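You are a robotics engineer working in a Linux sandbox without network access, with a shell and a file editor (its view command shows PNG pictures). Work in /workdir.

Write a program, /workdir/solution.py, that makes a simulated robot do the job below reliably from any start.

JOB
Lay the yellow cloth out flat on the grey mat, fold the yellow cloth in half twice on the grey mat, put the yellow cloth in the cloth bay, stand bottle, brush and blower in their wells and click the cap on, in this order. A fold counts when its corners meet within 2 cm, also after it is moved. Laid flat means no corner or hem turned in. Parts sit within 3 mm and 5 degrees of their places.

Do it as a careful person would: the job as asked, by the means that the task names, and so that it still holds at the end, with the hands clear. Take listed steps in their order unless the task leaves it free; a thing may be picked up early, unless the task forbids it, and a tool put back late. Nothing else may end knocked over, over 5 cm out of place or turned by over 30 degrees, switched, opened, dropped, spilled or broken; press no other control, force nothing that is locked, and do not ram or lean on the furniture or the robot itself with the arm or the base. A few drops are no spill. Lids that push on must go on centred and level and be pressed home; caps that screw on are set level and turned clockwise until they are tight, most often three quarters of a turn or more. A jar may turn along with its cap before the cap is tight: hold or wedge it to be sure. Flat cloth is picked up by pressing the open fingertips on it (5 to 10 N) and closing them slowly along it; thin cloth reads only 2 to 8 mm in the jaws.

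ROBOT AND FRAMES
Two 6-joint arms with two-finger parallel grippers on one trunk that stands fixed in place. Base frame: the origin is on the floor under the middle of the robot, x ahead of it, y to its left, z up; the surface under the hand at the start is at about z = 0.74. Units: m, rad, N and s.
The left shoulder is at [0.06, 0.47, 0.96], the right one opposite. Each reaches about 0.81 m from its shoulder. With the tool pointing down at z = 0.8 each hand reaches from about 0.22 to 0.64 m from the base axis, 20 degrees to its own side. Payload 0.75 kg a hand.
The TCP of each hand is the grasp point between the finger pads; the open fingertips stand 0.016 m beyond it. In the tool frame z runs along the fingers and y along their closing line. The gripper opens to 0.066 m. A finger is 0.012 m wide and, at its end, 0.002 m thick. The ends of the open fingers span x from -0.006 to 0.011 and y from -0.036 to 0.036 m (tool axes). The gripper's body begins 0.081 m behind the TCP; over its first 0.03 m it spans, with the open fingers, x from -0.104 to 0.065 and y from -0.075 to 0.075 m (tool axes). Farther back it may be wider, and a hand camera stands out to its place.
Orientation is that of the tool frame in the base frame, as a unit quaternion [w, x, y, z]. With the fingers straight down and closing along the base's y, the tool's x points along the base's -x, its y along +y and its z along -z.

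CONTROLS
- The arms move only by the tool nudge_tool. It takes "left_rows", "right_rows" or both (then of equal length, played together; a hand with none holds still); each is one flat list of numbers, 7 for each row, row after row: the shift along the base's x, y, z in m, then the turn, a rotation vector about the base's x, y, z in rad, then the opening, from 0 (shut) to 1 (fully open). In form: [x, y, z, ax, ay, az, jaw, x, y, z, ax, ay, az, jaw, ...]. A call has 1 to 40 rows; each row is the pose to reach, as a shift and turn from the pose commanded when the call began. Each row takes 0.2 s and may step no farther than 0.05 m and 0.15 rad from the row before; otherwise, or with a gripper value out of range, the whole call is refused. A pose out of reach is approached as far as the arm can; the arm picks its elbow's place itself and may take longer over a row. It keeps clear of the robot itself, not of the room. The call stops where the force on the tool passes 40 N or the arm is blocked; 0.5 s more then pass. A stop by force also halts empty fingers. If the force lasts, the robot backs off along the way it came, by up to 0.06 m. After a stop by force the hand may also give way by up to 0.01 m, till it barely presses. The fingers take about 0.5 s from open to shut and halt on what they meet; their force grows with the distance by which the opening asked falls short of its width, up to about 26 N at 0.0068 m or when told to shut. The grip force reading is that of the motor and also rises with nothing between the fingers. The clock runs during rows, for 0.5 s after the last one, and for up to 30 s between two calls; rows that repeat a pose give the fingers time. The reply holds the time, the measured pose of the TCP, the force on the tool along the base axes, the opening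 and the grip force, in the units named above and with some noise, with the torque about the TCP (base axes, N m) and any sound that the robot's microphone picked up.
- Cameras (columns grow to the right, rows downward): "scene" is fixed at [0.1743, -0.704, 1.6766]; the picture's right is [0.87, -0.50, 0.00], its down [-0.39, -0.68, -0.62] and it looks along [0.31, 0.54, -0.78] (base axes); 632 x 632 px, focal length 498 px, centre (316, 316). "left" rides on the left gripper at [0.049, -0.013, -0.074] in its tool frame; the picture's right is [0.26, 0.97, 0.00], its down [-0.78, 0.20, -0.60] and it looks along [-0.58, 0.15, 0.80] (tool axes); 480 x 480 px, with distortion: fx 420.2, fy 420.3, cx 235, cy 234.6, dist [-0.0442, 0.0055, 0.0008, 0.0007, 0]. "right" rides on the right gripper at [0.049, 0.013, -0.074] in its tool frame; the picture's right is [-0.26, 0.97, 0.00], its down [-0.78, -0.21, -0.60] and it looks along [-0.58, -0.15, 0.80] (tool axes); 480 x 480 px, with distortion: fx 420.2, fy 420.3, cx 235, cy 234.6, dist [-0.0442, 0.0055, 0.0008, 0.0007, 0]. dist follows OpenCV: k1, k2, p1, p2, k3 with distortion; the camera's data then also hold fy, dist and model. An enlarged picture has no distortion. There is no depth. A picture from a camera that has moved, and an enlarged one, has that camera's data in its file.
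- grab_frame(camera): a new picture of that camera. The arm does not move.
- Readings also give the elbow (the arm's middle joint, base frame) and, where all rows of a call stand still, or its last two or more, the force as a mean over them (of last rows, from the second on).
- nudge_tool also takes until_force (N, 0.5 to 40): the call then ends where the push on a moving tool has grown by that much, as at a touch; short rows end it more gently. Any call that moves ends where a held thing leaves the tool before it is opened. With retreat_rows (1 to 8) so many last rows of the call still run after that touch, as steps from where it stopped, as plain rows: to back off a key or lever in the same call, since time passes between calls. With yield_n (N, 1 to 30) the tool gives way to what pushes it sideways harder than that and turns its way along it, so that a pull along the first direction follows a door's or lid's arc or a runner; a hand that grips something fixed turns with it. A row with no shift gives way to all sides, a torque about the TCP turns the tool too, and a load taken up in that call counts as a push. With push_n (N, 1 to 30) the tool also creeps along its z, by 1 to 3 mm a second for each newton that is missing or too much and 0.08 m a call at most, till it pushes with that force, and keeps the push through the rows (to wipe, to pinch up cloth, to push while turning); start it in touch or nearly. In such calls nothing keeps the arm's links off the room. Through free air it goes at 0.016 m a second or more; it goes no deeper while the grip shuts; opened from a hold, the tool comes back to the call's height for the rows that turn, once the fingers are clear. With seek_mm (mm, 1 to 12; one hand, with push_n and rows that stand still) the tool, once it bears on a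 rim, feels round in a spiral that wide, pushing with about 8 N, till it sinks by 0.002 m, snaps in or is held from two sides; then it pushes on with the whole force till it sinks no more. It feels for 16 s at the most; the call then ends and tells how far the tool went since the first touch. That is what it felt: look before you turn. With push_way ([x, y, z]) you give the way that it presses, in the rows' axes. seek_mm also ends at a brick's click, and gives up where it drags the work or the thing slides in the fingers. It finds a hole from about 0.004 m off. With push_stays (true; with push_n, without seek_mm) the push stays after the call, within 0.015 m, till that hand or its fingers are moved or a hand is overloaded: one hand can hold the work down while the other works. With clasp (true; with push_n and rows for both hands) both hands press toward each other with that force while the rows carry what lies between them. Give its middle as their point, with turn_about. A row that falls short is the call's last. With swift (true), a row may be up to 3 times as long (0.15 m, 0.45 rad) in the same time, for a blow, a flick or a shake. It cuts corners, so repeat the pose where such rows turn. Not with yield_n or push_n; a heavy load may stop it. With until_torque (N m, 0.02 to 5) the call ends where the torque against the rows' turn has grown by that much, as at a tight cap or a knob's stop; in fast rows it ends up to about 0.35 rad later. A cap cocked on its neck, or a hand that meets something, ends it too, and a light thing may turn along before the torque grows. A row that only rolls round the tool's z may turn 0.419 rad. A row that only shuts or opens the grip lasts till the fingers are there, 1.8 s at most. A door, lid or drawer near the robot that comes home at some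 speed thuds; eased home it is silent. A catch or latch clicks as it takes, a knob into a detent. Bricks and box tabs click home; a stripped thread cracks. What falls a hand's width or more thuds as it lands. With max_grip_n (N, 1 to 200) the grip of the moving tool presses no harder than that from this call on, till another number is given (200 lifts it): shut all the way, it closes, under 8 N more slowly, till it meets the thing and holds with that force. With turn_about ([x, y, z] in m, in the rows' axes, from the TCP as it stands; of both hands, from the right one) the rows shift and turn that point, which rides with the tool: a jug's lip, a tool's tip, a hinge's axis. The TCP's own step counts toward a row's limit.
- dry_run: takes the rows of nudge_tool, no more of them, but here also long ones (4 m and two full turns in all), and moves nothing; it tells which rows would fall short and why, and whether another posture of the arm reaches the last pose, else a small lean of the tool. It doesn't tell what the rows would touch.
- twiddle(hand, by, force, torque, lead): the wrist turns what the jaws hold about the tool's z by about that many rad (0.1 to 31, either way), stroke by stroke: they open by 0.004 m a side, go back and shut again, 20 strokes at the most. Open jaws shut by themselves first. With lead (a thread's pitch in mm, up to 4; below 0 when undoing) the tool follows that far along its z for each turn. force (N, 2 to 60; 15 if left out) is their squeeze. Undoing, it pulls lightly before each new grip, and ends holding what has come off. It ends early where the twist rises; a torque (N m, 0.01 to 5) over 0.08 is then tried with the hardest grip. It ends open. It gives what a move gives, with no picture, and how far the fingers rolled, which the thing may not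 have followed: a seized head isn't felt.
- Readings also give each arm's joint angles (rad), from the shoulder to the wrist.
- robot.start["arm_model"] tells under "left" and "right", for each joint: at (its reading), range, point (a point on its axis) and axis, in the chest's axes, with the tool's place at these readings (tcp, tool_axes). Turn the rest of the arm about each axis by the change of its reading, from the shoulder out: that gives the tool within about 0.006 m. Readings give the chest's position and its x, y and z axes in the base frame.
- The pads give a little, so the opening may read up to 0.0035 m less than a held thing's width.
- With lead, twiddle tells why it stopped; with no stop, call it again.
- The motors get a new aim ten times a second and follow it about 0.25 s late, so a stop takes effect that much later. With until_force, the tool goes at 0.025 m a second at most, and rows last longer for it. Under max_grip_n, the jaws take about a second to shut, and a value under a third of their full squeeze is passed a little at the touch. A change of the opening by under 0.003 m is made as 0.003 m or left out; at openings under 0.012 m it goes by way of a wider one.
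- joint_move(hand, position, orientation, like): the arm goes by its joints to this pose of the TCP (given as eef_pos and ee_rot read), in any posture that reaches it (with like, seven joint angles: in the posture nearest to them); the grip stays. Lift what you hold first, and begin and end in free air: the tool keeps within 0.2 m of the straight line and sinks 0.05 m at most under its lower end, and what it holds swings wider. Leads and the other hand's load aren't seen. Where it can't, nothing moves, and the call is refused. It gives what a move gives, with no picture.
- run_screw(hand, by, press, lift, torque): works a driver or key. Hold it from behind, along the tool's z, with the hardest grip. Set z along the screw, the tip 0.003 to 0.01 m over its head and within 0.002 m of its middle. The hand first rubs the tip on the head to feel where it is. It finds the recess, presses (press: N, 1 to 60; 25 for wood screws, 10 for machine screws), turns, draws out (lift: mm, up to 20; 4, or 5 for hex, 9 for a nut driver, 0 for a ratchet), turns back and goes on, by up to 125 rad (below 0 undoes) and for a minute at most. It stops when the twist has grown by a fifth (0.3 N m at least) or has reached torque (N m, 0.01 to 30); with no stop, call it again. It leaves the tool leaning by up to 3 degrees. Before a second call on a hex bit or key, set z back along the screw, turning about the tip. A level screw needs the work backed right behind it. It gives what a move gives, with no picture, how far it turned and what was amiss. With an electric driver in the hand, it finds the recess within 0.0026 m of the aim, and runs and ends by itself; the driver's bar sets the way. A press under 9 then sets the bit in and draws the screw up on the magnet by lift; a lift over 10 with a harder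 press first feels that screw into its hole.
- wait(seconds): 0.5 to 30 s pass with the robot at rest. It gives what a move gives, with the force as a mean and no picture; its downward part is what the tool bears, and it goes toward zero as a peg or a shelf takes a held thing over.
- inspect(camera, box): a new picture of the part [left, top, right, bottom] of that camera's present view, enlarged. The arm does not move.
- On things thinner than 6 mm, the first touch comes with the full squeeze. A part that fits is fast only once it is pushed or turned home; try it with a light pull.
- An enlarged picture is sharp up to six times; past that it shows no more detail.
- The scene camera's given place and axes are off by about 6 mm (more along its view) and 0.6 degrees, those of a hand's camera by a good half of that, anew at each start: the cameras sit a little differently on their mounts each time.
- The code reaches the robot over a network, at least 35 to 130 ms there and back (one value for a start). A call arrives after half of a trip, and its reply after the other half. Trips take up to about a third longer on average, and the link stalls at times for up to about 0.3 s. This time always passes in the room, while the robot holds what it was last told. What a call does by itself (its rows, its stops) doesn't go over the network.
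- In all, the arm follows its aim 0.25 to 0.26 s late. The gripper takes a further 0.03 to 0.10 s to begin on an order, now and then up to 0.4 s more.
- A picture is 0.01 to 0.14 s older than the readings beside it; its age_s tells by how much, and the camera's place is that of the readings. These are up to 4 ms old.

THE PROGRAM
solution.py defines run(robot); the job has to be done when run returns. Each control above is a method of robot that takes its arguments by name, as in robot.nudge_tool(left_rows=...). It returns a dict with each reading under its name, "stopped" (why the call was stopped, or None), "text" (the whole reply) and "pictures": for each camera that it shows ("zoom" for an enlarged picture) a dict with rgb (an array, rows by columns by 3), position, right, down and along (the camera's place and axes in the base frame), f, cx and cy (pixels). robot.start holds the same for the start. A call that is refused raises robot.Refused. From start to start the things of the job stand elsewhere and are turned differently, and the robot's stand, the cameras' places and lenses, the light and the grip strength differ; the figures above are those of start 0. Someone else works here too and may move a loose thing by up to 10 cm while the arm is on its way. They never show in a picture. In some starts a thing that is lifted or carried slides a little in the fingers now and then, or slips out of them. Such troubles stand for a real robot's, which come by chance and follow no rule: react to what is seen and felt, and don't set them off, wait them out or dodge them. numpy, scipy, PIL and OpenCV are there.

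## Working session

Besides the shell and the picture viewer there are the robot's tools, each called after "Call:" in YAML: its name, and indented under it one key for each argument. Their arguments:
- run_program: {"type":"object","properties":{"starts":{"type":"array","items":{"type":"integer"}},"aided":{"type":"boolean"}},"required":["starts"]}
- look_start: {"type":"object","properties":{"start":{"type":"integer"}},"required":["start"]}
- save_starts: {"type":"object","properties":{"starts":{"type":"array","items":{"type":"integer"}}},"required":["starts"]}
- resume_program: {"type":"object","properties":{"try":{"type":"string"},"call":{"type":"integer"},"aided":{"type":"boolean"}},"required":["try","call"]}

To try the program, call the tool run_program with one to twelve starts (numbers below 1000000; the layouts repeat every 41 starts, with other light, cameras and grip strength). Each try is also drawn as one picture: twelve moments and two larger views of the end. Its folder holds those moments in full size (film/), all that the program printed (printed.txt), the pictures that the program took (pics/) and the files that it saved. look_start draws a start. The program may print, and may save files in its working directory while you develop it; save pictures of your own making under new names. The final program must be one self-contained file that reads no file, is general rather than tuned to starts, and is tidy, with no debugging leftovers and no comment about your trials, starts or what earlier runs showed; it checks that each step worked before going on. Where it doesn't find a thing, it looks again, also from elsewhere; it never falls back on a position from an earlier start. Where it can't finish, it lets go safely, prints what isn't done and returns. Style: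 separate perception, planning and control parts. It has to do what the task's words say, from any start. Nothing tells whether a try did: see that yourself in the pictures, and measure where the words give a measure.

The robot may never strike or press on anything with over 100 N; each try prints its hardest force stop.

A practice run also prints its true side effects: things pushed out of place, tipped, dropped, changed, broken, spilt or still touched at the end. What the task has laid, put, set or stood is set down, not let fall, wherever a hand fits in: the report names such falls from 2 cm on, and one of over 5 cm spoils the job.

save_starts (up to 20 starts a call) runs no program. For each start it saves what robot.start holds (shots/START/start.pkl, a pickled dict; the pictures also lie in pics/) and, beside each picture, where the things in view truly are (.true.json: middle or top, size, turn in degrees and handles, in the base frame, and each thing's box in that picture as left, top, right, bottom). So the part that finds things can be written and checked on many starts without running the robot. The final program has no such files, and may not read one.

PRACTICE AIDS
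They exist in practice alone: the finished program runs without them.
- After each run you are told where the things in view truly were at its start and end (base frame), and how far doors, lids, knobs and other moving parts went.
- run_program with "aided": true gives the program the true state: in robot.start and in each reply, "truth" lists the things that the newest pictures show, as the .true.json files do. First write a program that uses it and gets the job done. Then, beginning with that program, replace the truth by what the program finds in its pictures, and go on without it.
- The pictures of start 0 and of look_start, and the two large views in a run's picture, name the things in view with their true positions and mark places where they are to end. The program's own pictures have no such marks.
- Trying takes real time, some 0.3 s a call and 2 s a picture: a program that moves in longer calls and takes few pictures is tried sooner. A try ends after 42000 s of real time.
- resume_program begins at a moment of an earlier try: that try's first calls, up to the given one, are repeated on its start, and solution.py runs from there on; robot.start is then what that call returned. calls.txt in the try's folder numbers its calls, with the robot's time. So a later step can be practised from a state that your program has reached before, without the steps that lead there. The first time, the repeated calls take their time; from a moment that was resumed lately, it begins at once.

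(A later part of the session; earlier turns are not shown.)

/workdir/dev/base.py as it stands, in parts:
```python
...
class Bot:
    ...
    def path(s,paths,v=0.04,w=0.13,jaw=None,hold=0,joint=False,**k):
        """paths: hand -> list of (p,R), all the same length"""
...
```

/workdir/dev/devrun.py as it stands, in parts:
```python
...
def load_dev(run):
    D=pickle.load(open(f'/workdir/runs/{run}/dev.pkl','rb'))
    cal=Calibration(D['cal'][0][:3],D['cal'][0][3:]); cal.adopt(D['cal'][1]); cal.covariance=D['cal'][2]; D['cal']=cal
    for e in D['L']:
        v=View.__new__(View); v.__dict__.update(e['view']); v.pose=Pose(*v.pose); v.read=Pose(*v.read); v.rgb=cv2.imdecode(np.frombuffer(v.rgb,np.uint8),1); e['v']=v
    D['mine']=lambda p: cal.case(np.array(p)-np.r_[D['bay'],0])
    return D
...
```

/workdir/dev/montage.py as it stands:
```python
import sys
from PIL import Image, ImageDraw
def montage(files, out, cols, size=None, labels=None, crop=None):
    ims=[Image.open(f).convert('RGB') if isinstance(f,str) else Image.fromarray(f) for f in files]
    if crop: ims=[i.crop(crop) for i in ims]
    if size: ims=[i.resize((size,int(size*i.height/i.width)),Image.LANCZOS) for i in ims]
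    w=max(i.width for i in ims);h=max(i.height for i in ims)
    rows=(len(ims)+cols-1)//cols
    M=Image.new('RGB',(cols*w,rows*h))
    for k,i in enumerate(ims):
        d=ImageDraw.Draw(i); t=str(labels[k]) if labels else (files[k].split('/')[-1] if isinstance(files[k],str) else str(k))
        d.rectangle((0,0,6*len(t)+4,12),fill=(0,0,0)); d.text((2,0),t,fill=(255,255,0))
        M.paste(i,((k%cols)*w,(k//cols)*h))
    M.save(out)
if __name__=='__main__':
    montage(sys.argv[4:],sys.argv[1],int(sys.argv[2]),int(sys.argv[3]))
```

```bash
cd /workdir; cat dev/devrun.py; cat dev/lib.py; cat dev/seq.py; cat dev/f2stage.py; ls dev | tr '\n' ' '
```

```text
"""logging harness around src"""
import sys,time,traceback; sys.path.insert(0,'/workdir/dev')
from exp import *
import lib
class Log:
    def __init__(s,robot):
        s.robot=robot; s.truth={}; s.L=[]; s.t0=time.time(); s.f=open('log.txt','w'); s.g=open('trace.txt','w'); s.clock=0; s.n=0; s.stage='start'; s.rig=None; s.events=[]; s.calls=[dict(k={},r={a:b for a,b in robot.start.items() if a.startswith(('left','right','clock'))})]
        s.note(robot.start)
        for n in ('nudge_tool','wait','grab_frame','inspect','joint_move')[:4+hasattr(robot,'joint_move')]:
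            def wrapf(f):
                def g(**k):
                    r=f(**k); s.n+=1; s.note(r); s.trace(k,r); return r
                return g
            setattr(robot,n,wrapf(getattr(robot,n)))
        look=Rig.look
        def look2(rig,cam,box=None):
            v=look(rig,cam,box); s.L.append(dict(v=v,stage=s.stage,n=s.n,clock=s.clock,truth=dict(s.truth))); return v
        Rig.look=look2
    def note(s,r):
        s.clock=r.get('clock',s.clock)
        for t in r.get('truth') or []: s.truth[t['name']]=t
        if r.get('stopped'): s.p('STOP',r['stopped'])
        for k in r:
            if 'sound' in k or 'hear' in k: s.p('SOUND',k,r[k])
        if any(x in r.get('text','') for x in ('click','thud','sound','heard')): s.p('TEXT',[l for l in r['text'].split('\n') if any(x in l for x in ('click','thud','sound','heard'))],[k for k in r if not k.startswith(('left','right'))])
    def trace(s,k,r):
        if 'left_wrist_force' in r: s.calls.append(dict(n=s.n,k=k,r={a:b for a,b in r.items() if a.startswith(('left','right','clock','stopped'))}))
        if 'left_wrist_force' in r: print(s.n,'%.1f'%s.clock,{a:(len(b)//7 if a.endswith('rows') else b) for a,b in k.items()},*[(h[0],r3(r[h+'_eef_pos']),[round(x) for x in r[h+'_wrist_force']],r[h+'_opening']) for h in HANDS],r.get('stopped') or '',file=s.g,flush=True)
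    def p(s,*a): print('[%d %.0f]'%(s.n,s.clock),' '.join(map(str,a)).replace('np.float64','').replace('np.True_','True').replace('np.False_','False'),file=s.f,flush=True)
    def P(s,*a): s.p(*a); print('[%.0f]'%s.clock,*a)
    def mine(s,p): return s.rig.calibration.case(np.array(p)-np.r_[s.bay,0])
    def cloth(s):
        t=s.truth['yellow cloth']; return s.mine(t['own_corners']),t['lies_open']
    def wrap(s,cls,name,after=None,before=None):
        f=getattr(cls,name)
        def g(self,*a,**k):
            if before: before(self,*a,**k)
            try: r=f(self,*a,**k)
            except Exception as e: s.p(name,'raised',repr(e)); raise
            if after: after(self,r,*a,**k)
            return r
        setattr(cls,name,g)
    def zoom(s,c,r=.3):
        v=s.scene; px=v.project(c); h=min(r*v.focal[0]/norm(c-v.pose.p),315); px=np.clip(px,h,631-h)
        return s.rig.look('scene',[px[0]-h,px[1]-h,px[0]+h,px[1]+h])
    def save(s):
        out=[]
        for e in s.L:
            d=e['v'].__dict__.copy(); d['pose']=(d['pose'].p,d['pose'].r); d['read']=(d['read'].p,d['read'].r); d['rgb']=cv2.imencode('.jpg',d['rgb'],[cv2.IMWRITE_JPEG_QUALITY,95,cv2.IMWRITE_JPEG_SAMPLING_FACTOR,cv2.IMWRITE_JPEG_SAMPLING_FACTOR_444])[1].tobytes()
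            out.append({**{k:v for k,v in e.items() if k!='v'},'view':d})
        pickle.dump(s.calls,open('calls.pkl','wb'))
        if s.rig is None or s.rig.room is None: return
        cal=s.rig.calibration; lf=s.rig.room.leaflet
        pickle.dump(dict(L=out,cal=(cal.rough,cal.errors,cal.covariance),bay=getattr(s,'bay',None),events=s.events,leaflet=(lf.p,lf.r)),open('dev.pkl','wb'))
        print('real',round(time.time()-s.t0))
def load_dev(run):
    D=pickle.load(open(f'/workdir/runs/{run}/dev.pkl','rb'))
    cal=Calibration(D['cal'][0][:3],D['cal'][0][3:]); cal.adopt(D['cal'][1]); cal.covariance=D['cal'][2]; D['cal']=cal
    for e in D['L']:
        v=View.__new__(View); v.__dict__.update(e['view']); v.pose=Pose(*v.pose); v.read=Pose(*v.read); v.rgb=cv2.imdecode(np.frombuffer(v.rgb,np.uint8),1); e['v']=v
    D['mine']=lambda p: cal.case(np.array(p)-np.r_[D['bay'],0])
    return D
def dev_start(d,rig,parts=True):
    d.rig=rig; d.bay=np.array(d.truth['cloth bay']['top'][:2]); d.views=views=survey(rig); cal=rig.calibration
    d.scene=[v for v in views if v.camera=='scene'][0]; lf=rig.room.leaflet
    d.p('doubt',[round(cal.doubt(h,cal.mat([0,.1*-SIDE[h],.78]))*1000,1) for h in HANDS],len(views),len(cal.sightings),'leaflet',r3(cal.mat.inv()(lf.p)),round(np.degrees(bearing(lf.r[:,0]))))
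    if parts: true_parts(d)
def true_shape(C):
    """side lengths, skew in degrees, heights"""
    K=C[np.argsort([bearing(c-C.mean(0)) for c in C])]; D=norm((K[:2]-K[2:])[:,:2])
    return 'sides',r3(norm((K-np.roll(K,-1,0))[:,:2])),'skew %.1f'%np.degrees((D[0]-D[1])/CLOTH_SIDE/2**.5),'z',r3(K[:,2]-TABLE),'at',r3(C.mean(0)[:2])
def watch_cloth(d):
    def state(): C,o=d.cloth(); return r3(C),o
    def held(w): 
        C=d.cloth()[0]; return {h[0]:(int(norm(C-w.rig.tip(h)).argmin()),r3(norm(C-w.rig.tip(h)).min()),r3(w.rig.tip(h)),w.rig.opening[h]) for h in w.held}
    d.held=held
    def after_outline(w,o,*a,**k):
        C,op=d.cloth(); d.events.append(dict(kind='outline',stage=d.stage,n=d.n,points=o.points,known=o.known,centre=o.centre,area=o.area,C=C,open=op,tips=[(t.index,t.point,t.out,t.angles) for t in o.tips]))
        if d.stage=='spread' and o.area>.7*CLOTH_SIDE**2: d.p('outline area %.2f'%(o.area/CLOTH_SIDE**2),'open',op,*true_shape(C))
        else: d.p('outline area %.2f'%(o.area/CLOTH_SIDE**2),state(),[(round(t.score,2),int(norm(C-t.point).argmin()),r3(norm((C-t.point)[:,:2]).min())) for t in o.tips if t.score>.2])
        if d.stage!='spread':
            sh=Sheet(o); d.p('   sheet',r3(sh.sides),'ragged',r3(sh.ragged),'blunt',r3(sh.blunt))
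    d.wrap(ClothWork,'outline',after_outline)
    d.wrap(Square,'faults',lambda q,r,a:d.p('   square support %.2f skew %.1f'%(q.support,np.degrees(q.skew)),'corners',r3(q.lack[::16]),'faults',{int(k):r3(q.lack[k]) for k in r}))
    d.wrap(ClothWork,'pinch',lambda w,r,*a,**k:d.p('pinched',held(w),state()),lambda w,holds,jaws,*a,**k:d.p('pinch',{h[0]:(r3(x.tip),round(x.facing,2),round(norm(x.lean),2),jaws[h]) for h,x in holds.items()}))
    d.wrap(ClothWork,'carry',lambda w,r,*a,**k:d.p('carried',held(w),state()))
    d.wrap(ClothWork,'stretch',lambda w,r,*a,**k:d.p('stretched',r3(r),held(w)))
    d.wrap(ClothWork,'release',lambda w,r,*a,**k:d.p('released',state()))
    def laid(w,r,*a,**k): d.p('ACT spread_once','OPP' if w.opposite else 'turned' if w.turned else '')
    d.wrap(ClothWork,'spread_once',laid)
    d.wrap(ClothWork,'swing',lambda w,r,o,e:d.p('ACT swing %.0f'%np.degrees(wrap(np.pi-bearing(e-o.centre)))))
    d.wrap(ClothWork,'draw',lambda w,r,o,q,m:d.p('ACT draw',r3((m-q.pose.p)[:2])))
    d.wrap(ClothWork,'sweep',lambda w,r,h,a,b:(d.p('ACT sweep',h,r3(b.tip[:2]),round(norm(b.lean),2)),w.rig.look(h)))
    d.wrap(ClothWork,'shake_out',lambda w,r,*a:d.p('ACT shake_out',state()))
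    unskew=lib.plan_unskew
    def logged(room,o,q,s): d.p('ACT unskew %.1f'%np.degrees(s)); return unskew(room,o,q,s)
    lib.plan_unskew=logged
    d.wrap(ClothWork,'stroke',None,lambda w,S,*k:d.p('stroke',{h[0]:(r3(a.tip[:2]),r3(b.tip[:2]),round(norm(a.lean),2)) for h,(a,*_,b) in S.items()}))
    d.wrap(ClothWork,'pinch_edge',lambda w,r,*a,**k:d.p('pinched',held(w),state()),lambda w,*a:d.p('pinch edge',state()))
    d.wrap(ClothWork,'scoop',lambda w,r,h,s,k:(d.p('scooped',h,r3(w.rig.tip(h)),w.rig.opening[h],state()),w.rig.look(h)))
    def hang(rig,r,*a,**k):
        if d.work.held: d.p('hang',held(d.work),state()); d.zoom(np.mean([rig.tip(h) for h in d.work.held],0)-.1*UP,.27)
    d.wrap(Rig,'wait',hang)
def misses(C):
    D=norm(C[:,None]-C[None]); return r3(D[np.triu_indices(4,1)])

def dev_resume(d,rig,run):
    """take the calibration of an earlier try"""
    d.rig=rig
    if isinstance(run,int): cal=load_cal(run); d.bay=cal.bay; pic=pickle.load(open(f'/workdir/dev/cal_{run}.pkl','rb'))[4]; lf=None
    else: D=load_dev(run); cal=D['cal']; d.bay=D['bay']; lf=Pose(*D['leaflet'])
    rig.calibration=cal; rig.room=Room(cal)
    for h in HANDS:
        if d.robot.start[h+'_grasp_force']>5: rig.jaw[h]=0.
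    if lf is not None: rig.room.leaflet,rig.room.leaflet_half=lf,LEAFLET_HALF+.02
    d.scene=rig.look('scene'); true_parts(d)
    if not isinstance(run,int): cal.grey=mat_grey([e['v'] for e in D['L'] if e['stage']=='start'][:12],cal)
def watch_parts(d):
    def true(n):
        t=d.truth.get(FULL[n]); 
        return (d.mine(t['centre']),round(t['tilt'],1)) if t else (np.zeros(3),None)
    def err(part): c,tilt=true(part.name); return 'err',(np.round((part.middle-c)*1e4)/10).tolist(),'tilt',tilt,'seen',round(np.degrees(np.arccos(np.clip(part.axis[2],-1,1))),1)
    d.perr=err
    def case_err(w):
        t=d.truth['cloth bay']; c=d.mine(t['top']); return r3((w.room.case.p-c)[:2]),r3((c-w.calibration.case.p)[:2])
    d.wrap(PartWork,'examine',lambda w,r,n:d.p('examined',n,r3(w.calibration.case.inv()(r.middle)[:2]),*err(r)))
    d.wrap(PartWork,'search',lambda w,r,n:d.P('searched',n,*err(r)))
    d.wrap(PartWork,'pick',lambda w,r,g:d.p('picked',g.part.name,'pitch',g.pitch,'opening',w.rig.opening['right'],w.rig.reply['right_grasp_force'],'held',r3(w.held.p)))
    d.wrap(PartWork,'look_in_hand',lambda w,r,p,lifted=True:d.p('in hand' if lifted else 'gripped','case',case_err(w),(np.round(w.held.p*1e4)/10).tolist(),*err(Part(p.name,w.rig.tool('right')@w.held))))
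    d.wrap(PartWork,'let_go',lambda w,r,g:d.p('let go',g.part.name,r3(w.calibration.case.inv()(w.room.parts[g.part.name].pose.p))))
    d.wrap(PartWork,'sits',lambda w,r,n,*a:d.P('sits',n,r,'true',(np.round((true(n)[0]-seat_of(w.room,n).middle)*1e4)/10).tolist(),true(n)[1]))
    d.wrap(PartWork,'find_case',lambda w,r:d.p('case',case_err(w)))
    d.wrap(PartWork,'press_cap'); d.wrap(PartWork,'sink'); d.wrap(PartWork,'set_aside')
import os,glob,pickle,sys,json
os.environ.setdefault('OMP_NUM_THREADS','1'); os.environ.setdefault('OPENBLAS_NUM_THREADS','1')
for _f in sorted(glob.glob('/workdir/src/*.py')): exec(compile(open(_f).read(),_f,'exec'))
np.set_printoptions(precision=4,suppress=True,linewidth=170)
from montage import montage
def rd_joints(r):
    return {h:np.array(r[h+'_joint angles'])[[0,1,3,4,5,6]]*[SIDE[h],1,1,SIDE[h],1,SIDE[h]] for h in HANDS}
def mkview(cam,pic,r): return View(cam,pic,rd_joints(r),{h:r[h+'_opening'] for h in HANDS})
def shot(i):
    s=pickle.load(open(f'/workdir/shots/{i}/start.pkl','rb')); T={}
    for c in ['scene','left','right']:
        for x in json.load(open(f'/workdir/shots/{i}/pics/000_{c}.true.json'))['things']: T[x['name']]=x
    return {c:mkview(c,s['pictures'][c],s) for c in s['pictures']},T
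SHOTS=list(range(46))+[82,83,1000,2001]
def load_log(run):
    L=pickle.load(open(f'/workdir/runs/{run}/log.pkl','rb'))
    for e in L:
        v=View.__new__(View); v.__dict__.update(e['view']); v.pose=Pose(*v.pose); v.read=Pose(*v.read); e['v']=v
    return L
def load_cal(seed):
    rough,err,cov,bay,pic,_=pickle.load(open(f'/workdir/dev/cal_{seed}.pkl','rb')); cal=Calibration(rough[:3],rough[3:]); cal.adopt(err); cal.covariance=cov; cal.bay=bay; return cal
"""python seq.py out RUN from to cols size"""
import sys; sys.path.insert(0,'/workdir/dev')
from devrun import *
T=[]
for a in sys.argv[4:]:
    run,lo,hi=a.split(':')[:3]; cams=(a.split(':')+['lrs'])[3]; D=load_dev(run.replace('_','_start'))
    T+=[(e['v'].rgb,f"{run} {e['clock']:.0f} {e['v'].camera}") for e in D['L'] if float(lo)<=e['clock']<=float(hi) and e['v'].camera[0] in cams]
montage([t[0] for t in T],sys.argv[1],int(sys.argv[2]),int(sys.argv[3]),[t[1] for t in T]); print(len(T))
import re,glob,ast,sys,numpy as np
A=[]
for pat in sys.argv[1:]:
  for f in sorted(glob.glob(f'/workdir/runs/{pat}_*/log.txt')):
    L=[l.split('] ',1)[-1] for l in open(f)]; M=[]; out=''
    g=lambda key,l: np.array(ast.literal_eval(re.search(key+r' (\[.*?\]\]|\[[^\[]*?\])',l)[1] if re.search(key+r' \[\[',l) else re.search(key+r' (\[.*?\])',l)[1]))
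    for l in L:
        if l.startswith('F1 far/near'): M=[]; out='F1 '+''.join(re.findall(r'\[.*?\]',l)[:2]).replace(' ','').ljust(22)
        elif l.startswith('meet'): M.append((re.search(r'miss (None|\[.*?\])',l)[1].replace(' ',''),g('true',l),g('near-far',l)))
        elif l.startswith('down far'): D=g('near',l).mean(0)-g('far',l).mean(0)
        elif l.startswith('out far'): O=g('near',l).mean(0)-g('far',l).mean(0)
        elif l.startswith('F2 max') and M:
            print(f.split('/')[-2].replace('_start','_').ljust(7),out,'seen',M[0][0].ljust(9),'true %3d %3d'%tuple(M[0][1]),'| first %3d %3d'%tuple(M[0][2][:2]),'n',len(M),'down %3d %3d'%tuple(D[:2]),'out %3d %3d'%tuple(O[:2]),'max',l.split()[2]); A.append(np.r_[M[0][2][:2],D[:2],O[:2]]); M=[]
  if A: A=np.array(A); print(pat,'median',np.median(A,0),'mad',np.round(1.48*np.median(np.abs(A-np.median(A,0)),0),1)); A=[]
__pycache__ base.py baypics.py cal_16.pkl cal_2.pkl cal_20.pkl cal_24.pkl cal_3.pkl cal_38.pkl cal_7.pkl cal_9.pkl closings.py corners.py corners2.py devrun.py dogear.py dogear2.py down.pkl ears.py edges.py exp.py f1mid.py f1num.py f1pics.py f1pin.py f1reg.py f1stage.py f1tab.py f2pics.py f2stage.py f2tab.py first.py first2.py firstlay.py fits.pkl hangnum.py hangs.py heap3.py heap4.py heap5.py heap6.py heaps.py heaps2.py job029.py jobs.py jobs_old.py late.py late2.py lays.py laystat.py lib.py m1.png m2.png mock.py montage.py onmat.py pdata.py pics.py pinchdur.py pinchoff.py pinchsym.py runner.py seq.py sheet.py shots.py show.py skewx.py story.py stow.py sttab.py sub.py summ.py swing.py t_blow.py t_blow2.py t_c.py t_cal.py t_cap.py t_cloth.py t_down.py t_down2.py t_down3.py t_down4.py t_ears2.py t_ears3.py t_f1.py t_f1plan.py t_f1reach.py t_f2.py t_find.py t_fing.py t_first.py t_fit.py t_fix.py t_flip.py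 t_flip2.py t_geo.py t_hand.py t_hand2.py t_hand3.py t_held.py t_kin.py t_kin2.py t_kin3.py t_lay.py t_ov.py t_p2.py t_pair.py t_parts.py t_pplan.py t_reach.py t_rel.py t_sag.py t_servo.py t_sits.py t_skew.py t_sq.py t_st.py t_swing.py t_swing2.py t_tidy.py t_tidy2.py tops.py vis.py vv.py way.py 
```

```bash
cd /workdir; cat src/a_head.py | sed -n 1,58p; cat src/d_cloth.py
```

```text
"""Pack the screen cleaning kit: spread and fold the cloth, stow it, stand the parts, click the cap on.

The file has five parts: the known shapes, kinematics, perception, planning, and control with the job itself.
All poses are true poses in a frame whose table top is z = TABLE; the arms' readings are mapped into it by a
calibration that the program makes from its own pictures.
"""
from copy import copy
from itertools import cycle, islice, permutations, product, tee

import cv2
import numpy as np
from scipy import ndimage
from scipy.optimize import least_squares
from scipy.spatial.transform import Rotation

HANDS = ("left", "right")
UP = np.array([0.0, 0.0, 1.0])

# ======================================================================================================
# Known shapes (m)
# ======================================================================================================
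TABLE = 0.74
BOARD_TOP = 0.748
BAY_FLOOR = 0.752
CASE_TOP = 0.776
MAT_HALF = 0.2
CLOTH_SIDE = 0.315
STRIP_WIDTH = 0.153  # of the cloth folded once
LEAFLET_HALF, LEAFLET_LEAN, LEAFLET_TOP = 0.21, 0.35, TABLE + 0.27
PLATFORM_FRONT, PLATFORM_TOP = 0.21, 0.835  # the robot's own platform
# In the case's frame the origin is the middle of the cloth bay and x points to the wells.
BOARD_BOX = (-0.176, 0.164, -0.13, 0.13)
CASE_BOX = (-0.102, 0.160, -0.103, 0.103)
BAY_HALF = 0.099
BLOCK_BOX = (0.099, 0.157, -0.1, 0.1)
WELLS = {"bottle": (0.128, 0.062, 0.0168), "brush": (0.128, 0.004, 0.0103), "blower": (0.128, -0.058, 0.0208)}
# The parts are solids of revolution. Rings from the foot up: height, radius, and the colour from there to the next ring.
PROFILES = {
    "bottle": [(0, 0.0148, "white"), (0.0015, 0.016, "white"), (0.03, 0.016, "teal"), (0.0665, 0.016, "white"),
               (0.073, 0.016, "white"), (0.0792, 0.0128, "white"), (0.0793, 0.0092, "white"), (0.0913, 0.0092, "white"),
               (0.0914, 0.006, "white"), (0.098, 0.006, "white"), (0.1025, 0.003, None)],
    "brush": [(0, 0.0084, "red"), (0.0012, 0.0095, "red"), (0.0474, 0.0095, "steel"), (0.0576, 0.0089, "bristle"),
              (0.0785, 0.0118, "bristle"), (0.084, 0.008, None)],
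    "blower": [(0, 0.018, "black"), (0.0025, 0.02, "black"), (0.044, 0.02, "black"), (0.056, 0.017, "black"),
               (0.066, 0.0067, "orange"), (0.076, 0.0043, "orange"), (0.1, 0.002, None)],
    "cap": [(0, 0.012, "teal"), (0.028, 0.012, None)]}
CAP_SEAT = 0.0792  # the height of the cap's rim on the bottle

JAW_SPAN = 0.066
FIRM_PINCH = 0.0013  # the least opening at which a pinch holds the cloth safely
TIP = np.array([0.004, 0.0, 0.016])  # middle of the fingertips in the tool frame
# Outline of the open +y finger as its camera sees it: inner edge, tip, outer edge.
FINGER = np.array([[-0.0211, 0.0379, -0.0455], [-0.0002, 0.0323, 0.0143], [0.0094, 0.0323, 0.0143],
                   [0.0094, 0.0347, 0.0143], [0.0186, 0.0533, -0.0305]])


class Failed(Exception):
    """A step could not be done."""
# ======================================================================================================
# Perception: the leaflet and the cloth
# ======================================================================================================
def ground_grid(corner, shape, cell, z):
    return at_height(np.asarray(corner) + cell * np.stack(np.indices(shape), -1), z)


def top_view(view, ground, arms):
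    """The colours that a picture has at these points, and where it shows them unhidden by the robot."""
    pixels = view.project(ground)
    clear = view.shows(ground, 2) & (sample(robot_mask(view, arms).astype(np.float32), pixels) < 0.01)
    return sample(view.colours(), pixels), clear


def is_yellow(colours):
    red, blue = colours[..., 0], colours[..., 1]
    return (blue < -0.36) & (red > -0.08) & (red < 0.45)


def far_corner(view, guess, way, outward):
    """The strip's far corner near a guess, as a hand sees it past the cloth that it holds; or None."""
    along, out = np.meshgrid(np.arange(-0.03, 0.03, 0.001), np.arange(-0.02, 0.04, 0.001))
    ground = at_height(guess + along[..., None] * way + out[..., None] * outward, TABLE + 0.005)
    cloth = ndimage.binary_opening(is_yellow(sample(view.colours(), view.project(ground))) & view.shows(ground, 2))
    if cloth.sum() < 30:
        return None
    side = np.percentile(np.where(cloth, out, -1).max(0)[cloth.any(0)], 70)
    cloth &= out > side - 0.02
    return guess + side * outward + np.median(np.where(cloth, along, -1).max(1)[cloth.any(1)]) * way


def find_leaflet(views, calibration):
    """The frame at the middle of the leaflet's foot, with x into the leaflet; None if it is not seen."""
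    cell, corner, shape = 0.005, np.array([-0.05, -0.6]), (120, 240)
    ground = calibration.mat(ground_grid(corner, shape, cell, TABLE))
    white, seen = np.zeros(shape, np.float32), np.zeros(shape, np.float32)
    for view in views:
        colours, clear = top_view(view, ground, calibration.arm)
        table = table_colour(colours[clear])
        if table is not None:
            red, blue, light = (colours - table).transpose(2, 0, 1)
            white += clear & (red > 0.1) & (blue < -0.1) & (blue > -0.6) & (light > 0.05)
            seen += clear
    white /= np.maximum(seen, 1)
    local = ground_grid(-cell * np.array([20, 52]), (41, 105), cell, 0.0)
    best = (0.25, None)
    for yaw in np.radians(np.arange(-24, 25, 1.0)):
        x, y = (local @ rot_z(yaw))[..., :2].transpose(2, 0, 1)
        pattern = np.where((x > -0.02) & (x < 0.015) & (np.abs(y) < LEAFLET_HALF + 0.03), -1.0, 0.0)
        pattern[(x > 0) & (x < 0.015) & (np.abs(y) < LEAFLET_HALF)] = 1
        scores = cv2.matchTemplate(white, pattern.astype(np.float32), cv2.TM_CCORR) / (pattern > 0).sum()
        if scores.max() > best[0]:
            index = np.array(np.unravel_index(scores.argmax(), scores.shape))
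            best = (scores.max(), calibration.mat @ Pose(at_height(corner + cell * (index + [20, 52]), 0.0), rot_z(yaw)))
    return best[1]


class Tip:
    """A point where the cloth's outline turns sharply; `angles` are taken over 12, 30 and 70 mm of the outline."""

    def __init__(self, index, point, out, angles):
        self.index, self.point, self.out, self.angles = index, point, out, angles
        near, middle, far = np.degrees(angles)
        self.square = near < 125 and abs(middle - 90) < 22 and far > 65
        sharp = np.clip((150 - near) / 45, 0.1, 1)
        self.score = sharp * np.clip((135 - middle) / 35, 0.05, 1) * np.clip((150 - far) / 50, 0.2, 1)
        self.depth = np.interp(middle, [50, 80], [0.014, 0.018])  # how far in it is pinched, and with what opening
        self.opening = np.clip(2 * self.depth * np.tan(min(angles[1], 2.0) / 2) + 0.016, 0.028, 0.046)


class Outline:
    """The cloth's outline on a level plane: what is yellow in every picture that shows it."""
    CELL, CORNER, SHAPE = 0.002, np.array([0.17, -0.75]), (360, 720)

    def __init__(self, views, calibration, z=TABLE + 0.002, detail=None):
        """With `detail`, only the surroundings of that point are traced, on a finer grid."""
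        if detail is not None:
            self.CELL, self.CORNER, self.SHAPE = 0.0005, detail[:2] - 0.04, (160, 160)
        ground = ground_grid(self.CORNER, self.SHAPE, self.CELL, z)
        on_table = calibration.mat.inv()(ground)[..., 0] > -MAT_HALF - 0.022
        seen, cloth, vivid = np.zeros(self.SHAPE, bool), on_table, np.zeros(self.SHAPE, bool)
        for view in views:
            colours, clear = top_view(view, ground, calibration.arm)
            yellow = is_yellow(colours)
            seen, cloth, vivid = seen | clear, cloth & (yellow | ~clear), vivid | (clear & yellow & (colours[..., 1] < -0.7))
        labels, count = ndimage.label(ndimage.binary_closing(cloth & seen))
        sizes = ndimage.sum(vivid, labels, np.arange(1, count + 1))
        self.found = count > 0 and sizes.max() > 25
        if not self.found:
            return
        self.mask = ndimage.binary_fill_holes(labels == sizes.argmax() + 1)
        self.area = self.mask.sum() * self.CELL ** 2
        self.centre = ground[self.mask].mean(0)
        contours = cv2.findContours(self.mask.astype(np.uint8), cv2.RETR_EXTERNAL, cv2.CHAIN_APPROX_NONE)[0]
        cells = max(contours, key=len)[:, 0, ::-1]
        rim = ndimage.gaussian_filter1d(cells.astype(float), 0.8, axis=0, mode="wrap")
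        lengths = np.r_[0, np.cumsum(norm(np.diff(np.vstack([rim, rim[:1]]), axis=0)))]
        rim = resample(np.vstack([rim, rim[:1]]), np.interp(np.arange(0, lengths[-1], 1.0), lengths, np.arange(len(lengths))))
        self.known = ~ndimage.binary_dilation(~seen, iterations=3)[tuple(np.round(rim).astype(int).T)]
        self.points = at_height(self.CORNER + self.CELL * rim, TABLE)
        self.angles = [self.inner_angles(reach) for reach in (0.012, 0.03, 0.07)]
        self.tips = self.find_tips()

    def inner_angles(self, reach):
        steps = int(round(reach / self.CELL))
        back, on = (unit(np.roll(self.points, s, 0) - self.points) for s in (steps, -steps))
        return np.arctan2(np.cross(on, back)[:, 2], (on * back).sum(1)) % (2 * np.pi), back, on

    def tip_at(self, index):
        _, back, on = self.angles[1]
        return Tip(index, self.points[index], -unit(back[index] + on[index]), [angles[0][index] for angles in self.angles])

    def find_tips(self):
        near, middle, _ = (angles[0] for angles in self.angles)
        turn = near + 0.5 * middle
        clear = ndimage.minimum_filter1d(self.known, 7, mode="wrap")
        peaks = (turn == ndimage.minimum_filter1d(turn, 17, mode="wrap")) & (near < 2.55) & (middle < 2.6) & clear
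        return [self.tip_at(index) for index in np.flatnonzero(peaks)]

    def tip_near(self, point):
        """The best tip near a point, or else the nearest place on the outline."""
        near = [tip for tip in self.tips if norm(tip.point - at_height(point, TABLE)) < 0.04]
        return max(near, key=lambda tip: tip.score) if near else self.tip_at(norm(self.points - point).argmin())

    def tip_towards(self, way):
        return self.tip_near(self.points[(self.points @ way).argmax()])

    def inner(self, margin):
        """The points of the cloth that lie at least this far inside its outline."""
        return at_height(self.CORNER + self.CELL * np.argwhere(ndimage.distance_transform_edt(self.mask) * self.CELL > margin), TABLE)

    def gaps(self):
        """The middle of each stretch of the outline that no picture showed, the longest first."""
        labels, count = ndimage.label(~self.known)
        stretches = sorted((self.points[labels == k + 1] for k in range(count)), key=len, reverse=True)
        return [stretch.mean(0) for stretch in stretches if len(stretch) > 4]

    def offset(self, point, outward, reach=0.02):
        """How far outside of a point the outline runs, over `reach` to each side of it; None if it is not seen there."""
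        offsets = (self.points[self.known] - point if self.found else np.zeros((0, 3))) @ np.column_stack([outward, np.cross(UP, outward)])
        near = (np.abs(offsets) < [0.028, reach]).all(1)
        return np.median(offsets[near, 0]) if near.sum() > 0.5 * reach / self.CELL else None

    def corner(self, guess, a, b):
        """Where the edges that face the directions a and b meet, near a guess; None if they are not seen there."""
        offsets = [self.offset(guess - 0.03 * other, outward) for outward, other in ((a, b), (b, a))]
        return None if None in offsets else guess + offsets[0] * a + offsets[1] * b

    def bluntness(self, corner):
        """The sharpest angle near a corner; None if it is not all seen. A turned-in corner leaves two blunt ones."""
        near = norm(self.points - corner) < 0.024 if self.found else np.zeros(0, bool)
        return self.inner_angles(0.005)[0][near].min() if near.sum() > 20 and self.known[near].all() else None

    def between(self, a, b):
        """The outline from tip a to tip b, counter-clockwise."""
        return np.roll(self.points, -a.index, 0)[:(b.index - a.index) % len(self.points) + 1]


class Sheet:
    """Four straight edges fitted to an outline. Corners: near right, far right, far left, near left."""

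    def __init__(self, outline):
        points = outline.points[outline.known]
        box = at_height(cv2.boxPoints(cv2.minAreaRect(points[:, :2].astype(np.float32))), TABLE)
        corners = box[np.argsort([bearing(corner - box.mean(0)) for corner in box])]
        for _ in range(3):
            starts, ways = corners, unit(np.roll(corners, -1, 0) - corners)
            offsets = np.einsum("nkj,kj->nk", points[:, None] - starts, np.cross(ways, UP))
            owner, lines = np.abs(offsets).argmin(1), []
            for k in range(4):
                side = points[owner == k] if (owner == k).sum() > 5 else np.roll(corners, -k, 0)[:2]
                vx, vy, x, y = cv2.fitLine((side[:, :2] * 1000).astype(np.float32), cv2.DIST_HUBER, 1.5, 0.01, 0.001)[:, 0]
                lines.append(np.cross([x / 1000, y / 1000, 1], [vx, vy, 0]))
            meetings = np.cross(np.roll(lines, 1, 0), lines)
            if np.abs(meetings[:, 2]).min() > 0.5:
                corners = at_height(meetings[:, :2] / meetings[:, 2:], TABLE)
        self.corners, self.centre = corners, corners.mean(0)
        self.sides = norm(np.roll(corners, -1, 0) - corners)  # right, far, left, near
        self.across = unit(corners[2] + corners[3] - corners[0] - corners[1])
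        self.ahead = np.cross(self.across, UP)
        self.ragged = np.abs(offsets).min(1).max()  # the outline's largest departure from the edges
        self.blunt = np.array([norm(points - corner).min() for corner in corners])  # what each corner lacks

    def excess(self, deep, wide):
        """How far the outline is from that of evenly folded cloth of this size."""
        return max(np.abs(self.sides - [deep, wide, deep, wide]).max(), 1.4 * self.ragged)


def lies_doubled(outline):
    """Whether the outline is the neat one of folded cloth, which would stay folded between two hands."""
    sheet = Sheet(outline)
    return 0.2 < outline.area / CLOTH_SIDE ** 2 < 0.58 and sheet.ragged < 0.02 and sheet.sides.min() > 0.11


class Square:
    """What the whole cloth would cover, laid along as much of the outline as it can be; it may be a little skew.

    Corners: near right, far right, far left, near left. The rim has 16 places from each corner on."""

    def __init__(self, outline, trusted=np.zeros(3)):
        """The edge that faces the direction `trusted` is preferred."""
        points, middles = outline.points[outline.known] - outline.centre, np.arange(-0.08, 0.08, 0.001)

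        def two_edges(angle):
            along = points @ heading(angle) - middles[:, None]
            beyond = np.abs(along) - CLOTH_SIDE / 2 + 0.002
            scores = (np.exp(-(beyond / 0.005) ** 2) * (1 + 0.3 * np.sign(along) * (heading(angle) @ trusted))
                      - np.clip(beyond / 0.008 - 1, 0, 1)).sum(1)
            return scores.max(), angle, middles[scores.argmax()]
        yaw = max(np.radians(np.arange(-45, 45, 1.5)), key=lambda angle: two_edges(angle)[0] + two_edges(angle + np.pi / 2)[0])
        scores, angles, offsets = np.transpose([max(two_edges(yaw + quarter + more) for more in np.radians(np.arange(-5, 5.1, 0.25)))
                                                for quarter in (0, np.pi / 2)])
        self.support = scores.sum() * outline.CELL / (4 * CLOTH_SIDE)  # the share of its rim that the outline follows
        signs = np.array([[-1, -1], [1, -1], [1, 1], [-1, 1]])
        self.corners = outline.centre + at_height((offsets + CLOTH_SIDE / 2 * signs) @ np.linalg.inv([heading(a)[:2] for a in angles]).T, 0)
        self.corners[:, 2] = TABLE
        self.pose = Pose(self.corners.mean(0), rot_z(angles.mean() - np.pi / 4))
        self.skew = angles[1] - angles[0] - np.pi / 2  # above zero, the near right and far left corners are too far apart
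        self.rim = np.linspace(self.corners, np.roll(self.corners, -1, 0), 16, endpoint=False).transpose(1, 0, 2).reshape(-1, 3)
        self.lack = norm(self.rim[:, None] - outline.points).min(1)  # how far each place on the rim is from the cloth

    def faults(self, allowed):
        """The corners, and the worst place of each edge between them, where cloth is lacking."""
        edges = [first + 3 + self.lack[first + 3:first + 14].argmax() for first in (0, 16, 32, 48)]
        return ([place for place in (0, 16, 32, 48) if self.lack[place] > allowed + 0.001]
                + [place for place in edges if self.lack[place] > allowed and 3 < place % 16 < 13])

    def outward(self, place):
        corner = 16 * (place // 16)
        return unit((self.rim[place] if place == corner else self.rim[corner + 8]) - self.pose.p)
```

```bash
cd /workdir/dev; cat > folddata.py <<'E'
"""collect the pictures of the fold checks"""
import sys; sys.path.insert(0,'/workdir/dev')
from devrun import *
out=[]
for f in sorted(glob.glob('/workdir/runs/0[5-9]*_start*/dev.pkl')):
    run=f.split('/')[-2]
    try: raw=pickle.load(open(f,'rb'))
    except Exception as e: continue
    ev=[e for e in raw['events'] if e['kind']=='fold']
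    if not ev: continue
    D=load_dev(run)
    for e in ev:
        V=[l for l in D['L'] if e['n']-8<=l['n']<=e['n']+5]
        out.append(dict(run=run,e=e,V=[(l['n']-e['n'],l['v'].camera,l['v'].focal[0]) for l in V]))
import collections
print(collections.Counter((o['run'][:3],o['e']['stage']) for o in out))
for o in out[-4:]: print(o['run'],o['e']['stage'],o['V'])
E
time python folddata.py; sed -n 1,140p ../src/c_calib.py | grep -n "class View" -A75 | head -120
```

```text
Counter({('080', 2): 13, ('078', 1): 12, ('079', 1): 12, ('079', 2): 10, ('080', 1): 10, ('078', 2): 8, ('062', 1): 3, ('062', 2): 3, ('052', 1): 1, ('052', 2): 1, ('053', 1): 1, ('053', 2): 1, ('076', 1): 1, ('076', 2): 1})
080_start323 1 [(-8, 'scene', np.float64(2011.6)), (-3, 'left', np.float64(420.2)), (-2, 'right', np.float64(420.2)), (0, 'right', np.float64(420.2)), (3, 'right', np.float64(420.2))]
080_start323 2 [(-5, 'left', np.float64(420.2)), (-3, 'right', np.float64(420.2)), (-1, 'left', np.float64(420.2)), (0, 'right', np.float64(420.2)), (1, 'scene', np.float64(3045.6)), (2, 'left', np.float64(2470.5)), (3, 'right', np.float64(2515.0)), (5, 'right', np.float64(420.2))]
080_start327 1 [(-5, 'left', np.float64(420.2)), (-4, 'right', np.float64(420.2)), (-1, 'right', np.float64(420.2)), (0, 'left', np.float64(420.2)), (3, 'right', np.float64(420.2))]
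080_start327 2 [(-5, 'left', np.float64(420.2)), (-3, 'right', np.float64(420.2)), (-1, 'left', np.float64(420.2)), (0, 'right', np.float64(420.2)), (1, 'scene', np.float64(2978.8)), (2, 'left', np.float64(2473.0)), (3, 'right', np.float64(2515.0)), (5, 'right', np.float64(420.2))]
26:class View:
27-    """A picture with its camera. `pose` is the camera's true pose as far as it is known."""
28-
29-    def __init__(self, camera, picture, joints, opening):
30-        self.camera, self.rgb, self.joints, self.opening = camera, picture["rgb"], joints, opening
31-        axes = np.column_stack([picture["right"], picture["down"], picture["along"]])
32-        self.read = Pose(picture["position"], Rotation.from_matrix(axes).as_matrix())
33-        self.pose = self.read
34-        self.focal = np.array([picture["f"], picture.get("fy", picture["f"])], float)
35-        self.centre = np.array([picture["cx"], picture["cy"]], float)
36-        self.dist = np.array(picture.get("dist", np.zeros(5)), float)
37-        self.size = np.array(self.rgb.shape[1::-1])
38-
39-    def colours(self, blur=0.7):
40-        logs = np.log(cv2.GaussianBlur(self.rgb.astype(np.float32), (0, 0), blur) + 4)
41-        return np.dstack([logs[..., 0] - logs[..., 1], logs[..., 2] - logs[..., 1], logs[..., 1]])
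42-
43-    def project(self, points, pose=None):
44-        pose = pose or self.pose
45-        local = (np.asarray(points) - pose.p) @ pose.r
46-        xy = np.clip(local[..., :2] / np.maximum(local[..., 2:], 1e-3), -2, 2)
47-        x, y, k = xy[..., 0], xy[..., 1], self.dist
48-        r2 = x * x + y * y
49-        gain = 1 + r2 * (k[0] + r2 * (k[1] + r2 * k[4]))
50-        return self.centre + self.focal * np.stack([x * gain + 2 * k[2] * x * y + k[3] * (r2 + 2 * x * x),
51-                                                    y * gain + k[2] * (r2 + 2 * y * y) + 2 * k[3] * x * y], -1)
52-
53-    def rays(self, pixels):
54-        pixels = np.asarray(pixels, float)
55-        matrix = np.array([[self.focal[0], 0, self.centre[0]], [0, self.focal[1], self.centre[1]], [0, 0, 1]])
56-        xy = cv2.undistortPoints(pixels.reshape(-1, 1, 2), matrix, self.dist).reshape(pixels.shape)
57-        return unit(at_height(xy, 1.0) @ self.pose.r.T)
58-
59-    def on_plane(self, pixels, z):
60-        rays = self.rays(pixels)
61-        return self.pose.p + rays * ((z - self.pose.p[2]) / np.minimum(rays[..., 2], -1e-3))[..., None]
62-
63-    def shows(self, points, margin=0):
64-        pixels = self.project(points)
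65-        ahead = (np.asarray(points) - self.pose.p) @ self.pose.r[:, 2] > 0.03
66-        return ahead & np.all((pixels >= margin) & (pixels <= self.size - 1 - margin), -1)
67-
68-    def edge_normals(self, points, tangents, pose=None):
69-        pixels = self.project(points, pose)
70-        along = unit(self.project(points + 1e-3 * unit(tangents), pose) - pixels)
71-        return pixels, np.column_stack([-along[:, 1], along[:, 0]])
72-
73-    def sharpen(self, pixels, normals):
74-        """Move edge pixels along their normals to the middle of the colour step."""
75-        steps = np.arange(-2.5, 2.6, 0.25)
76-        image = cv2.GaussianBlur(self.rgb.astype(np.float32), (0, 0), 0.6)
77-        lines = sample(image, pixels[:, None] + steps[:, None] * normals[:, None])
78-        change = lines[:, -3:].mean(1) - lines[:, :3].mean(1)
79-        slope = np.maximum(((lines[:, 2:] - lines[:, :-2]) * change[:, None]).sum(-1), 0) ** 2 + 1e-6
80-        return pixels + normals * np.clip(slope @ steps[1:-1] / slope.sum(1), -1, 1)[:, None]
81-
82-
83-def rectangle(box, z):
84-    x0, x1, y0, y1 = box
85-    return np.array([[x0, y0, z], [x1, y0, z], [x1, y1, z], [x0, y1, z]])
86-
87-
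88-def circle(x, y, radius, z, n=24):
89-    angles = np.linspace(0, 2 * np.pi, n, endpoint=False)
90-    return np.column_stack([x + radius * np.cos(angles), y + radius * np.sin(angles), np.full(n, z)])
91-
92-
93-def outline_points(polygon, step):
94-    """Points along a closed polygon, and its direction at each."""
95-    points, tangents = [], []
96-    for a, b in zip(polygon, np.roll(polygon, -1, 0)):
97-        n = max(1, int(norm(b - a) / step))
98-        points.append(a + (np.arange(n)[:, None] + 0.5) / n * (b - a))
99-        tangents.append(np.tile(b - a, (n, 1)))
100-    return np.vstack(points), np.vstack(tangents)
101-
real	0m19.405s
user	0m15.592s
sys	0m2.754s
```

```bash
cd /workdir; cat src/m_control.py
```

```text
# ======================================================================================================
# Control: moving the arms and taking pictures
# ======================================================================================================
class Rig:
    """The robot. It follows paths of joint readings, with each joint's aim led by its sag and friction."""
    ROW_TIME, ROW_SHIFT, ROW_TURN, CALL_ROWS = 0.2, 0.048, 0.145, 40
    LEAD = 0.9  # the share of a joint's friction by which its aim leads it

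    def __init__(self, robot):
        self.robot = robot
        self.calibration = self.room = None
        self.slack = {hand: np.zeros(6) for hand in HANDS}  # where each aim lies within its joint's friction, -1 to 1
        self.load = {hand: None for hand in HANDS}
        self.sounds = []
        self.read(robot.start)
        self.jaw = {hand: float(np.clip(self.opening[hand] / JAW_SPAN, 0, 1)) for hand in HANDS}

    def read(self, reply):
        self.reply, self.clock = reply, reply["clock"]
        self.listen(reply)
        self.joints = {hand: read_joints(hand, reply) for hand in HANDS}
        if "commanded pose is now the measured one" in (reply.get("stopped") or ""):
            self.slack = {hand: -np.divide(*servo_lead(hand, self.joints[hand])) / self.LEAD for hand in HANDS}
        self.opening = {hand: reply[hand + "_opening"] for hand in HANDS}
        self.force = {hand: np.array(reply.get(hand + "_mean force", reply[hand + "_wrist_force"])) for hand in HANDS}

    def listen(self, reply):
        if reply.get("heard"):
            self.sounds.append(str(reply["heard"]))

    def arm(self, hand):
        return self.calibration.arm[hand] if self.calibration else ArmModel(hand, np.zeros(18))

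    def tool(self, hand):
        return self.arm(hand).tool(self.joints[hand])

    def tip(self, hand):
        return self.tool(hand)(TIP)

    def view(self, camera, picture):
        view = View(camera, picture, self.joints, self.opening)
        if self.calibration:
            view.pose = self.calibration.camera_pose(view)
        return view

    def look(self, camera, box=None):
        if box is None:
            reply = self.robot.grab_frame(camera=camera)
        else:
            reply = self.robot.inspect(camera=camera, box=[int(round(edge)) for edge in box])
        self.listen(reply)
        return self.view(camera, next(iter(reply["pictures"].values())))

    def magnify(self, view, point):
        """An enlarged picture of a point that the camera's last picture shows."""
        middle = np.clip(view.project(point), 40, view.size - 41)
        return self.look(view.camera, [*(middle - 40), *(middle + 40)])

    def wait(self, seconds):
        self.read(self.robot.wait(seconds=seconds))

    def bend(self, hand):
        """Take an arm out of its fully stretched posture, in which the tool cannot be steered: raise it, then let the forearm down."""
        for step in ([0, -0.45, 0, 0, 0, 0], [0, 0.06, 0.6, 0, -0.25, 0]):
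            q = self.joints[hand] + step
            pose, angles = forward(hand, q), q * [SIDE[hand], 1, 1, SIDE[hand], 1, SIDE[hand]]
            self.read(self.robot.joint_move(hand=hand, position=pose.p.tolist(), like=np.insert(angles, 2, 0).tolist(),
                                            orientation=np.roll(Rotation.from_matrix(pose.r).as_quat(), 1).tolist()))

    def aim(self, hand, q):
        sag, friction = servo_lead(hand, q)
        return q + sag + self.LEAD * friction * self.slack[hand]

    def timed(self, paths, speed):
        """The paths at one point a row, eased in and out."""
        costs = []
        for hand, path in paths.items():
            poses = [forward(hand, q) for q in path]
            gaps = np.array([a.gap(b) for a, b in zip(poses, poses[1:])])
            costs += [gaps[:, 0] / speed, gaps[:, 1] / min(0.65, 8 * speed), np.abs(np.diff(path, axis=0)).max(1) / 0.9]
        clock = np.r_[0, np.cumsum(np.max(costs, 0) / self.ROW_TIME + 1e-6)]
        ramp = 2.5 if speed > 0.06 else 1.0
        for count in range(1, 2000):
            pace = np.minimum(1, np.minimum(np.arange(count) + 1, count - np.arange(count)) / ramp)
            if pace.sum() >= clock[-1]:
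                break
        places = np.interp(np.cumsum(pace) / pace.sum() * clock[-1], clock, np.arange(len(clock)))
        return {hand: resample(path, places) for hand, path in paths.items()}

    def play(self, tracks, jaws=None, **options):
        """Send the hands through joint readings, one a row. `jaws`: an opening for each row, by hand."""
        count = len(next(iter(tracks.values())))
        aims = {}
        for hand, track in tracks.items():
            last = self.joints[hand]
            aims[hand] = [np.r_[self.aim(hand, last), self.jaw[hand]]]
            for q, jaw in zip(track, (jaws or {}).get(hand, [self.jaw[hand]] * count)):
                self.slack[hand] = np.clip(self.slack[hand] + (q - last) / 0.0012, -1, 1)
                aims[hand].append(np.r_[self.aim(hand, q), jaw])
                last = q
        places = [0.0]
        for k in range(count):
            gaps = np.array([forward(hand, rows[k]).gap(forward(hand, rows[k + 1])) for hand, rows in aims.items()])
            pieces = int((gaps / [self.ROW_SHIFT, self.ROW_TURN]).max()) + 1
            places += list(k + np.arange(1, pieces + 1) / pieces)
        aims = {hand: resample(rows, places) for hand, rows in aims.items()}
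        for first in range(0, len(places) - 1, self.CALL_ROWS):
            rows = {}
            for hand, part in aims.items():
                origin = forward(hand, part[first])
                rows[hand] = [(pose.p - origin.p, rot_log(pose.r @ origin.r.T), row[6])
                              for row in part[first + 1:first + 1 + self.CALL_ROWS] for pose in [forward(hand, row)]]
            if self.send(rows, **options):
                break
        return self.reply["stopped"]

    def send(self, rows, **options):
        """One call with rows of (shift, turn, opening) by hand. Gives why it was stopped, or None."""
        flat = {hand + "_rows": [float(v) for shift, turn, jaw in part for v in (*shift, *turn, np.clip(jaw, 0, 1))]
                for hand, part in rows.items()}
        self.read(self.robot.nudge_tool(**flat, **options))
        for hand, part in rows.items():
            self.jaw[hand] = float(part[-1][2])
        return self.reply["stopped"]

    def follow(self, paths, speed=0.2, hold=0, jaws=None, **options):
        """Follow paths together; `jaws` are openings taken up on the way."""
        tracks = {hand: np.vstack([track] + [track[-1]] * hold) for hand, track in self.timed(stretch_paths(paths), speed).items()}
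        rows = {hand: [jaw] * len(tracks[hand]) for hand, jaw in (jaws or {}).items()}
        return self.play(tracks, rows, **options)

    def glide(self, poses, speed=0.15, **options):
        """Move along straight lines. `poses`: for each hand a list of the same length."""
        last, counts = {hand: self.tool(hand) for hand in poses}, []
        for stage in zip(*poses.values()):
            counts.append(max(steps_between(last[hand], pose) for hand, pose in zip(poses, stage)))
            last = dict(zip(poses, stage))
        paths = {hand: straight_path(self.arm(hand), self.joints[hand], way, counts) for hand, way in poses.items()}
        if any(path is None for path in paths.values()):
            raise Failed("a pose is out of reach")
        return self.follow(paths, speed, **options)

    def shift(self, shifts, speed, jaws=None):
        """Shift each hand by the first of its shifts that it can reach; failing that, as far as the arm gets."""
        poses = {hand: next(([pose] for by in options for pose in [self.tool(hand).shifted(by)]
                             if straight_path(self.arm(hand), self.joints[hand], [pose]) is not None), None)
                 for hand, options in shifts.items()}
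        try:
            if None not in poses.values():
                return self.glide(poses, speed, jaws=jaws)
        except Failed:
            pass
        return self.send({hand: [(t * options[0], LEVEL, (jaws or self.jaw)[hand]) for t in np.linspace(0.2, 1, 5)]
                          for hand, options in shifts.items()})

    def withdraw(self, hands, by=0.055):
        """Draw the hands back along their fingers, and towards their shoulders if reach demands it."""
        self.shift({hand: [by * (share * unit(at_height(SHOULDER[hand] - tool.p, 0)) - tool.r[:, 2]) for share in np.arange(0, 1.6, 0.2)]
                    for hand in hands for tool in [self.tool(hand)]}, 0.08)

    def route(self, goals):
        """Stages of paths to the goals: both hands at once if they pass each other, else one after the other."""
        choices = [tee(free_paths(self.room, hand, self.joints[hand], goal, self.opening[hand], self.load[hand]), 1)[0]
                   for hand, goal in goals.items()]
        least = min(0.02, self.room.arms_apart(self.joints) - 0.003, self.room.arms_apart({**self.joints, **goals}) - 0.003)
        for count in (1, None):
            for paths in product(*(islice(copy(choice), count) for choice in choices)):
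                paths = dict(zip(goals, paths))
                for groups in ([list(goals)], [[hand] for hand in goals], [[hand] for hand in reversed(goals)]):
                    joints, stages, gap = dict(self.joints), [], np.inf
                    for group in groups:
                        stages.append(stretch_paths({hand: paths[hand] for hand in group}))
                        for step in zip(*stages[-1].values()):
                            joints.update(zip(group, step))
                            gap = min(gap, self.room.arms_apart(joints))
                    if gap >= least:
                        return stages
        return None

    def travel(self, goals, speed=0.22, jaws=None, **options):
        """Go to joint readings by a free way, if need be by way of the resting poses."""
        if not goals:
            return
        stages = self.route(goals)
        for hand in goals:
            detour = None if stages else self.route({hand: resting_joints(self.room, hand)})
            if detour:
                self.follow(detour[0], speed)
                stages = self.route(goals)
        if not stages:
            raise Failed("the arms have no free way")
        for stage in stages:
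            if self.follow(stage, speed, jaws={hand: jaw for hand, jaw in (jaws or {}).items() if hand in stage}, **options):
                raise Failed("an arm was stopped on its way: " + self.reply["stopped"])

    def settle(self, poses, within=0.001, tries=4):
        """Correct the hands' poses in free air until they are there."""
        for _ in range(tries):
            goals = {hand: self.arm(hand).joints(pose, self.joints[hand]) for hand, pose in poses.items()
                     if np.dot(self.tool(hand).gap(pose), [1, 0.06]) > within}
            goals = {hand: np.array([q, q]) for hand, q in goals.items() if q is not None}
            if not goals:
                break
            self.play(goals)

    def grip(self, jaws, rows=1, **options):
        """Bring the jaws to these openings, evenly over so many rows, with the arms still."""
        return self.send({hand: [(np.zeros(3), np.zeros(3), value) for value in np.linspace(self.jaw[hand], jaw, rows + 1)[1:]]
                          for hand, jaw in jaws.items()}, **options)

    def sight(self, targets, distance, **how):
        """Pictures of a target from each named hand."""
        goals = {}
        for hand, target in targets.items():
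            others = {**self.joints, **goals} if goals or len(targets) == 1 else None
            goal = plan_view(self.room, hand, target, distance, others, load=self.load[hand], **how)
            if goal is not None:
                goals[hand] = goal
        return self.look_from(goals)

    def look_from(self, goals):
        """Take the hands to these joint readings, and a picture from each."""
        self.travel(goals, hold=1, jaws={hand: 1.0 for hand in goals if self.load[hand] is None})
        return [self.learn(hand) for hand in goals]

    def learn(self, hand):
        """A picture from a hand. As long as the case is untouched, it also improves the calibration."""
        view = self.look(hand)
        if self.room.pushed_case is None:
            self.calibration.add(view)
        return view

    def rest(self, *hands):
        self.travel({hand: resting_joints(self.room, hand) for hand in hands})
```

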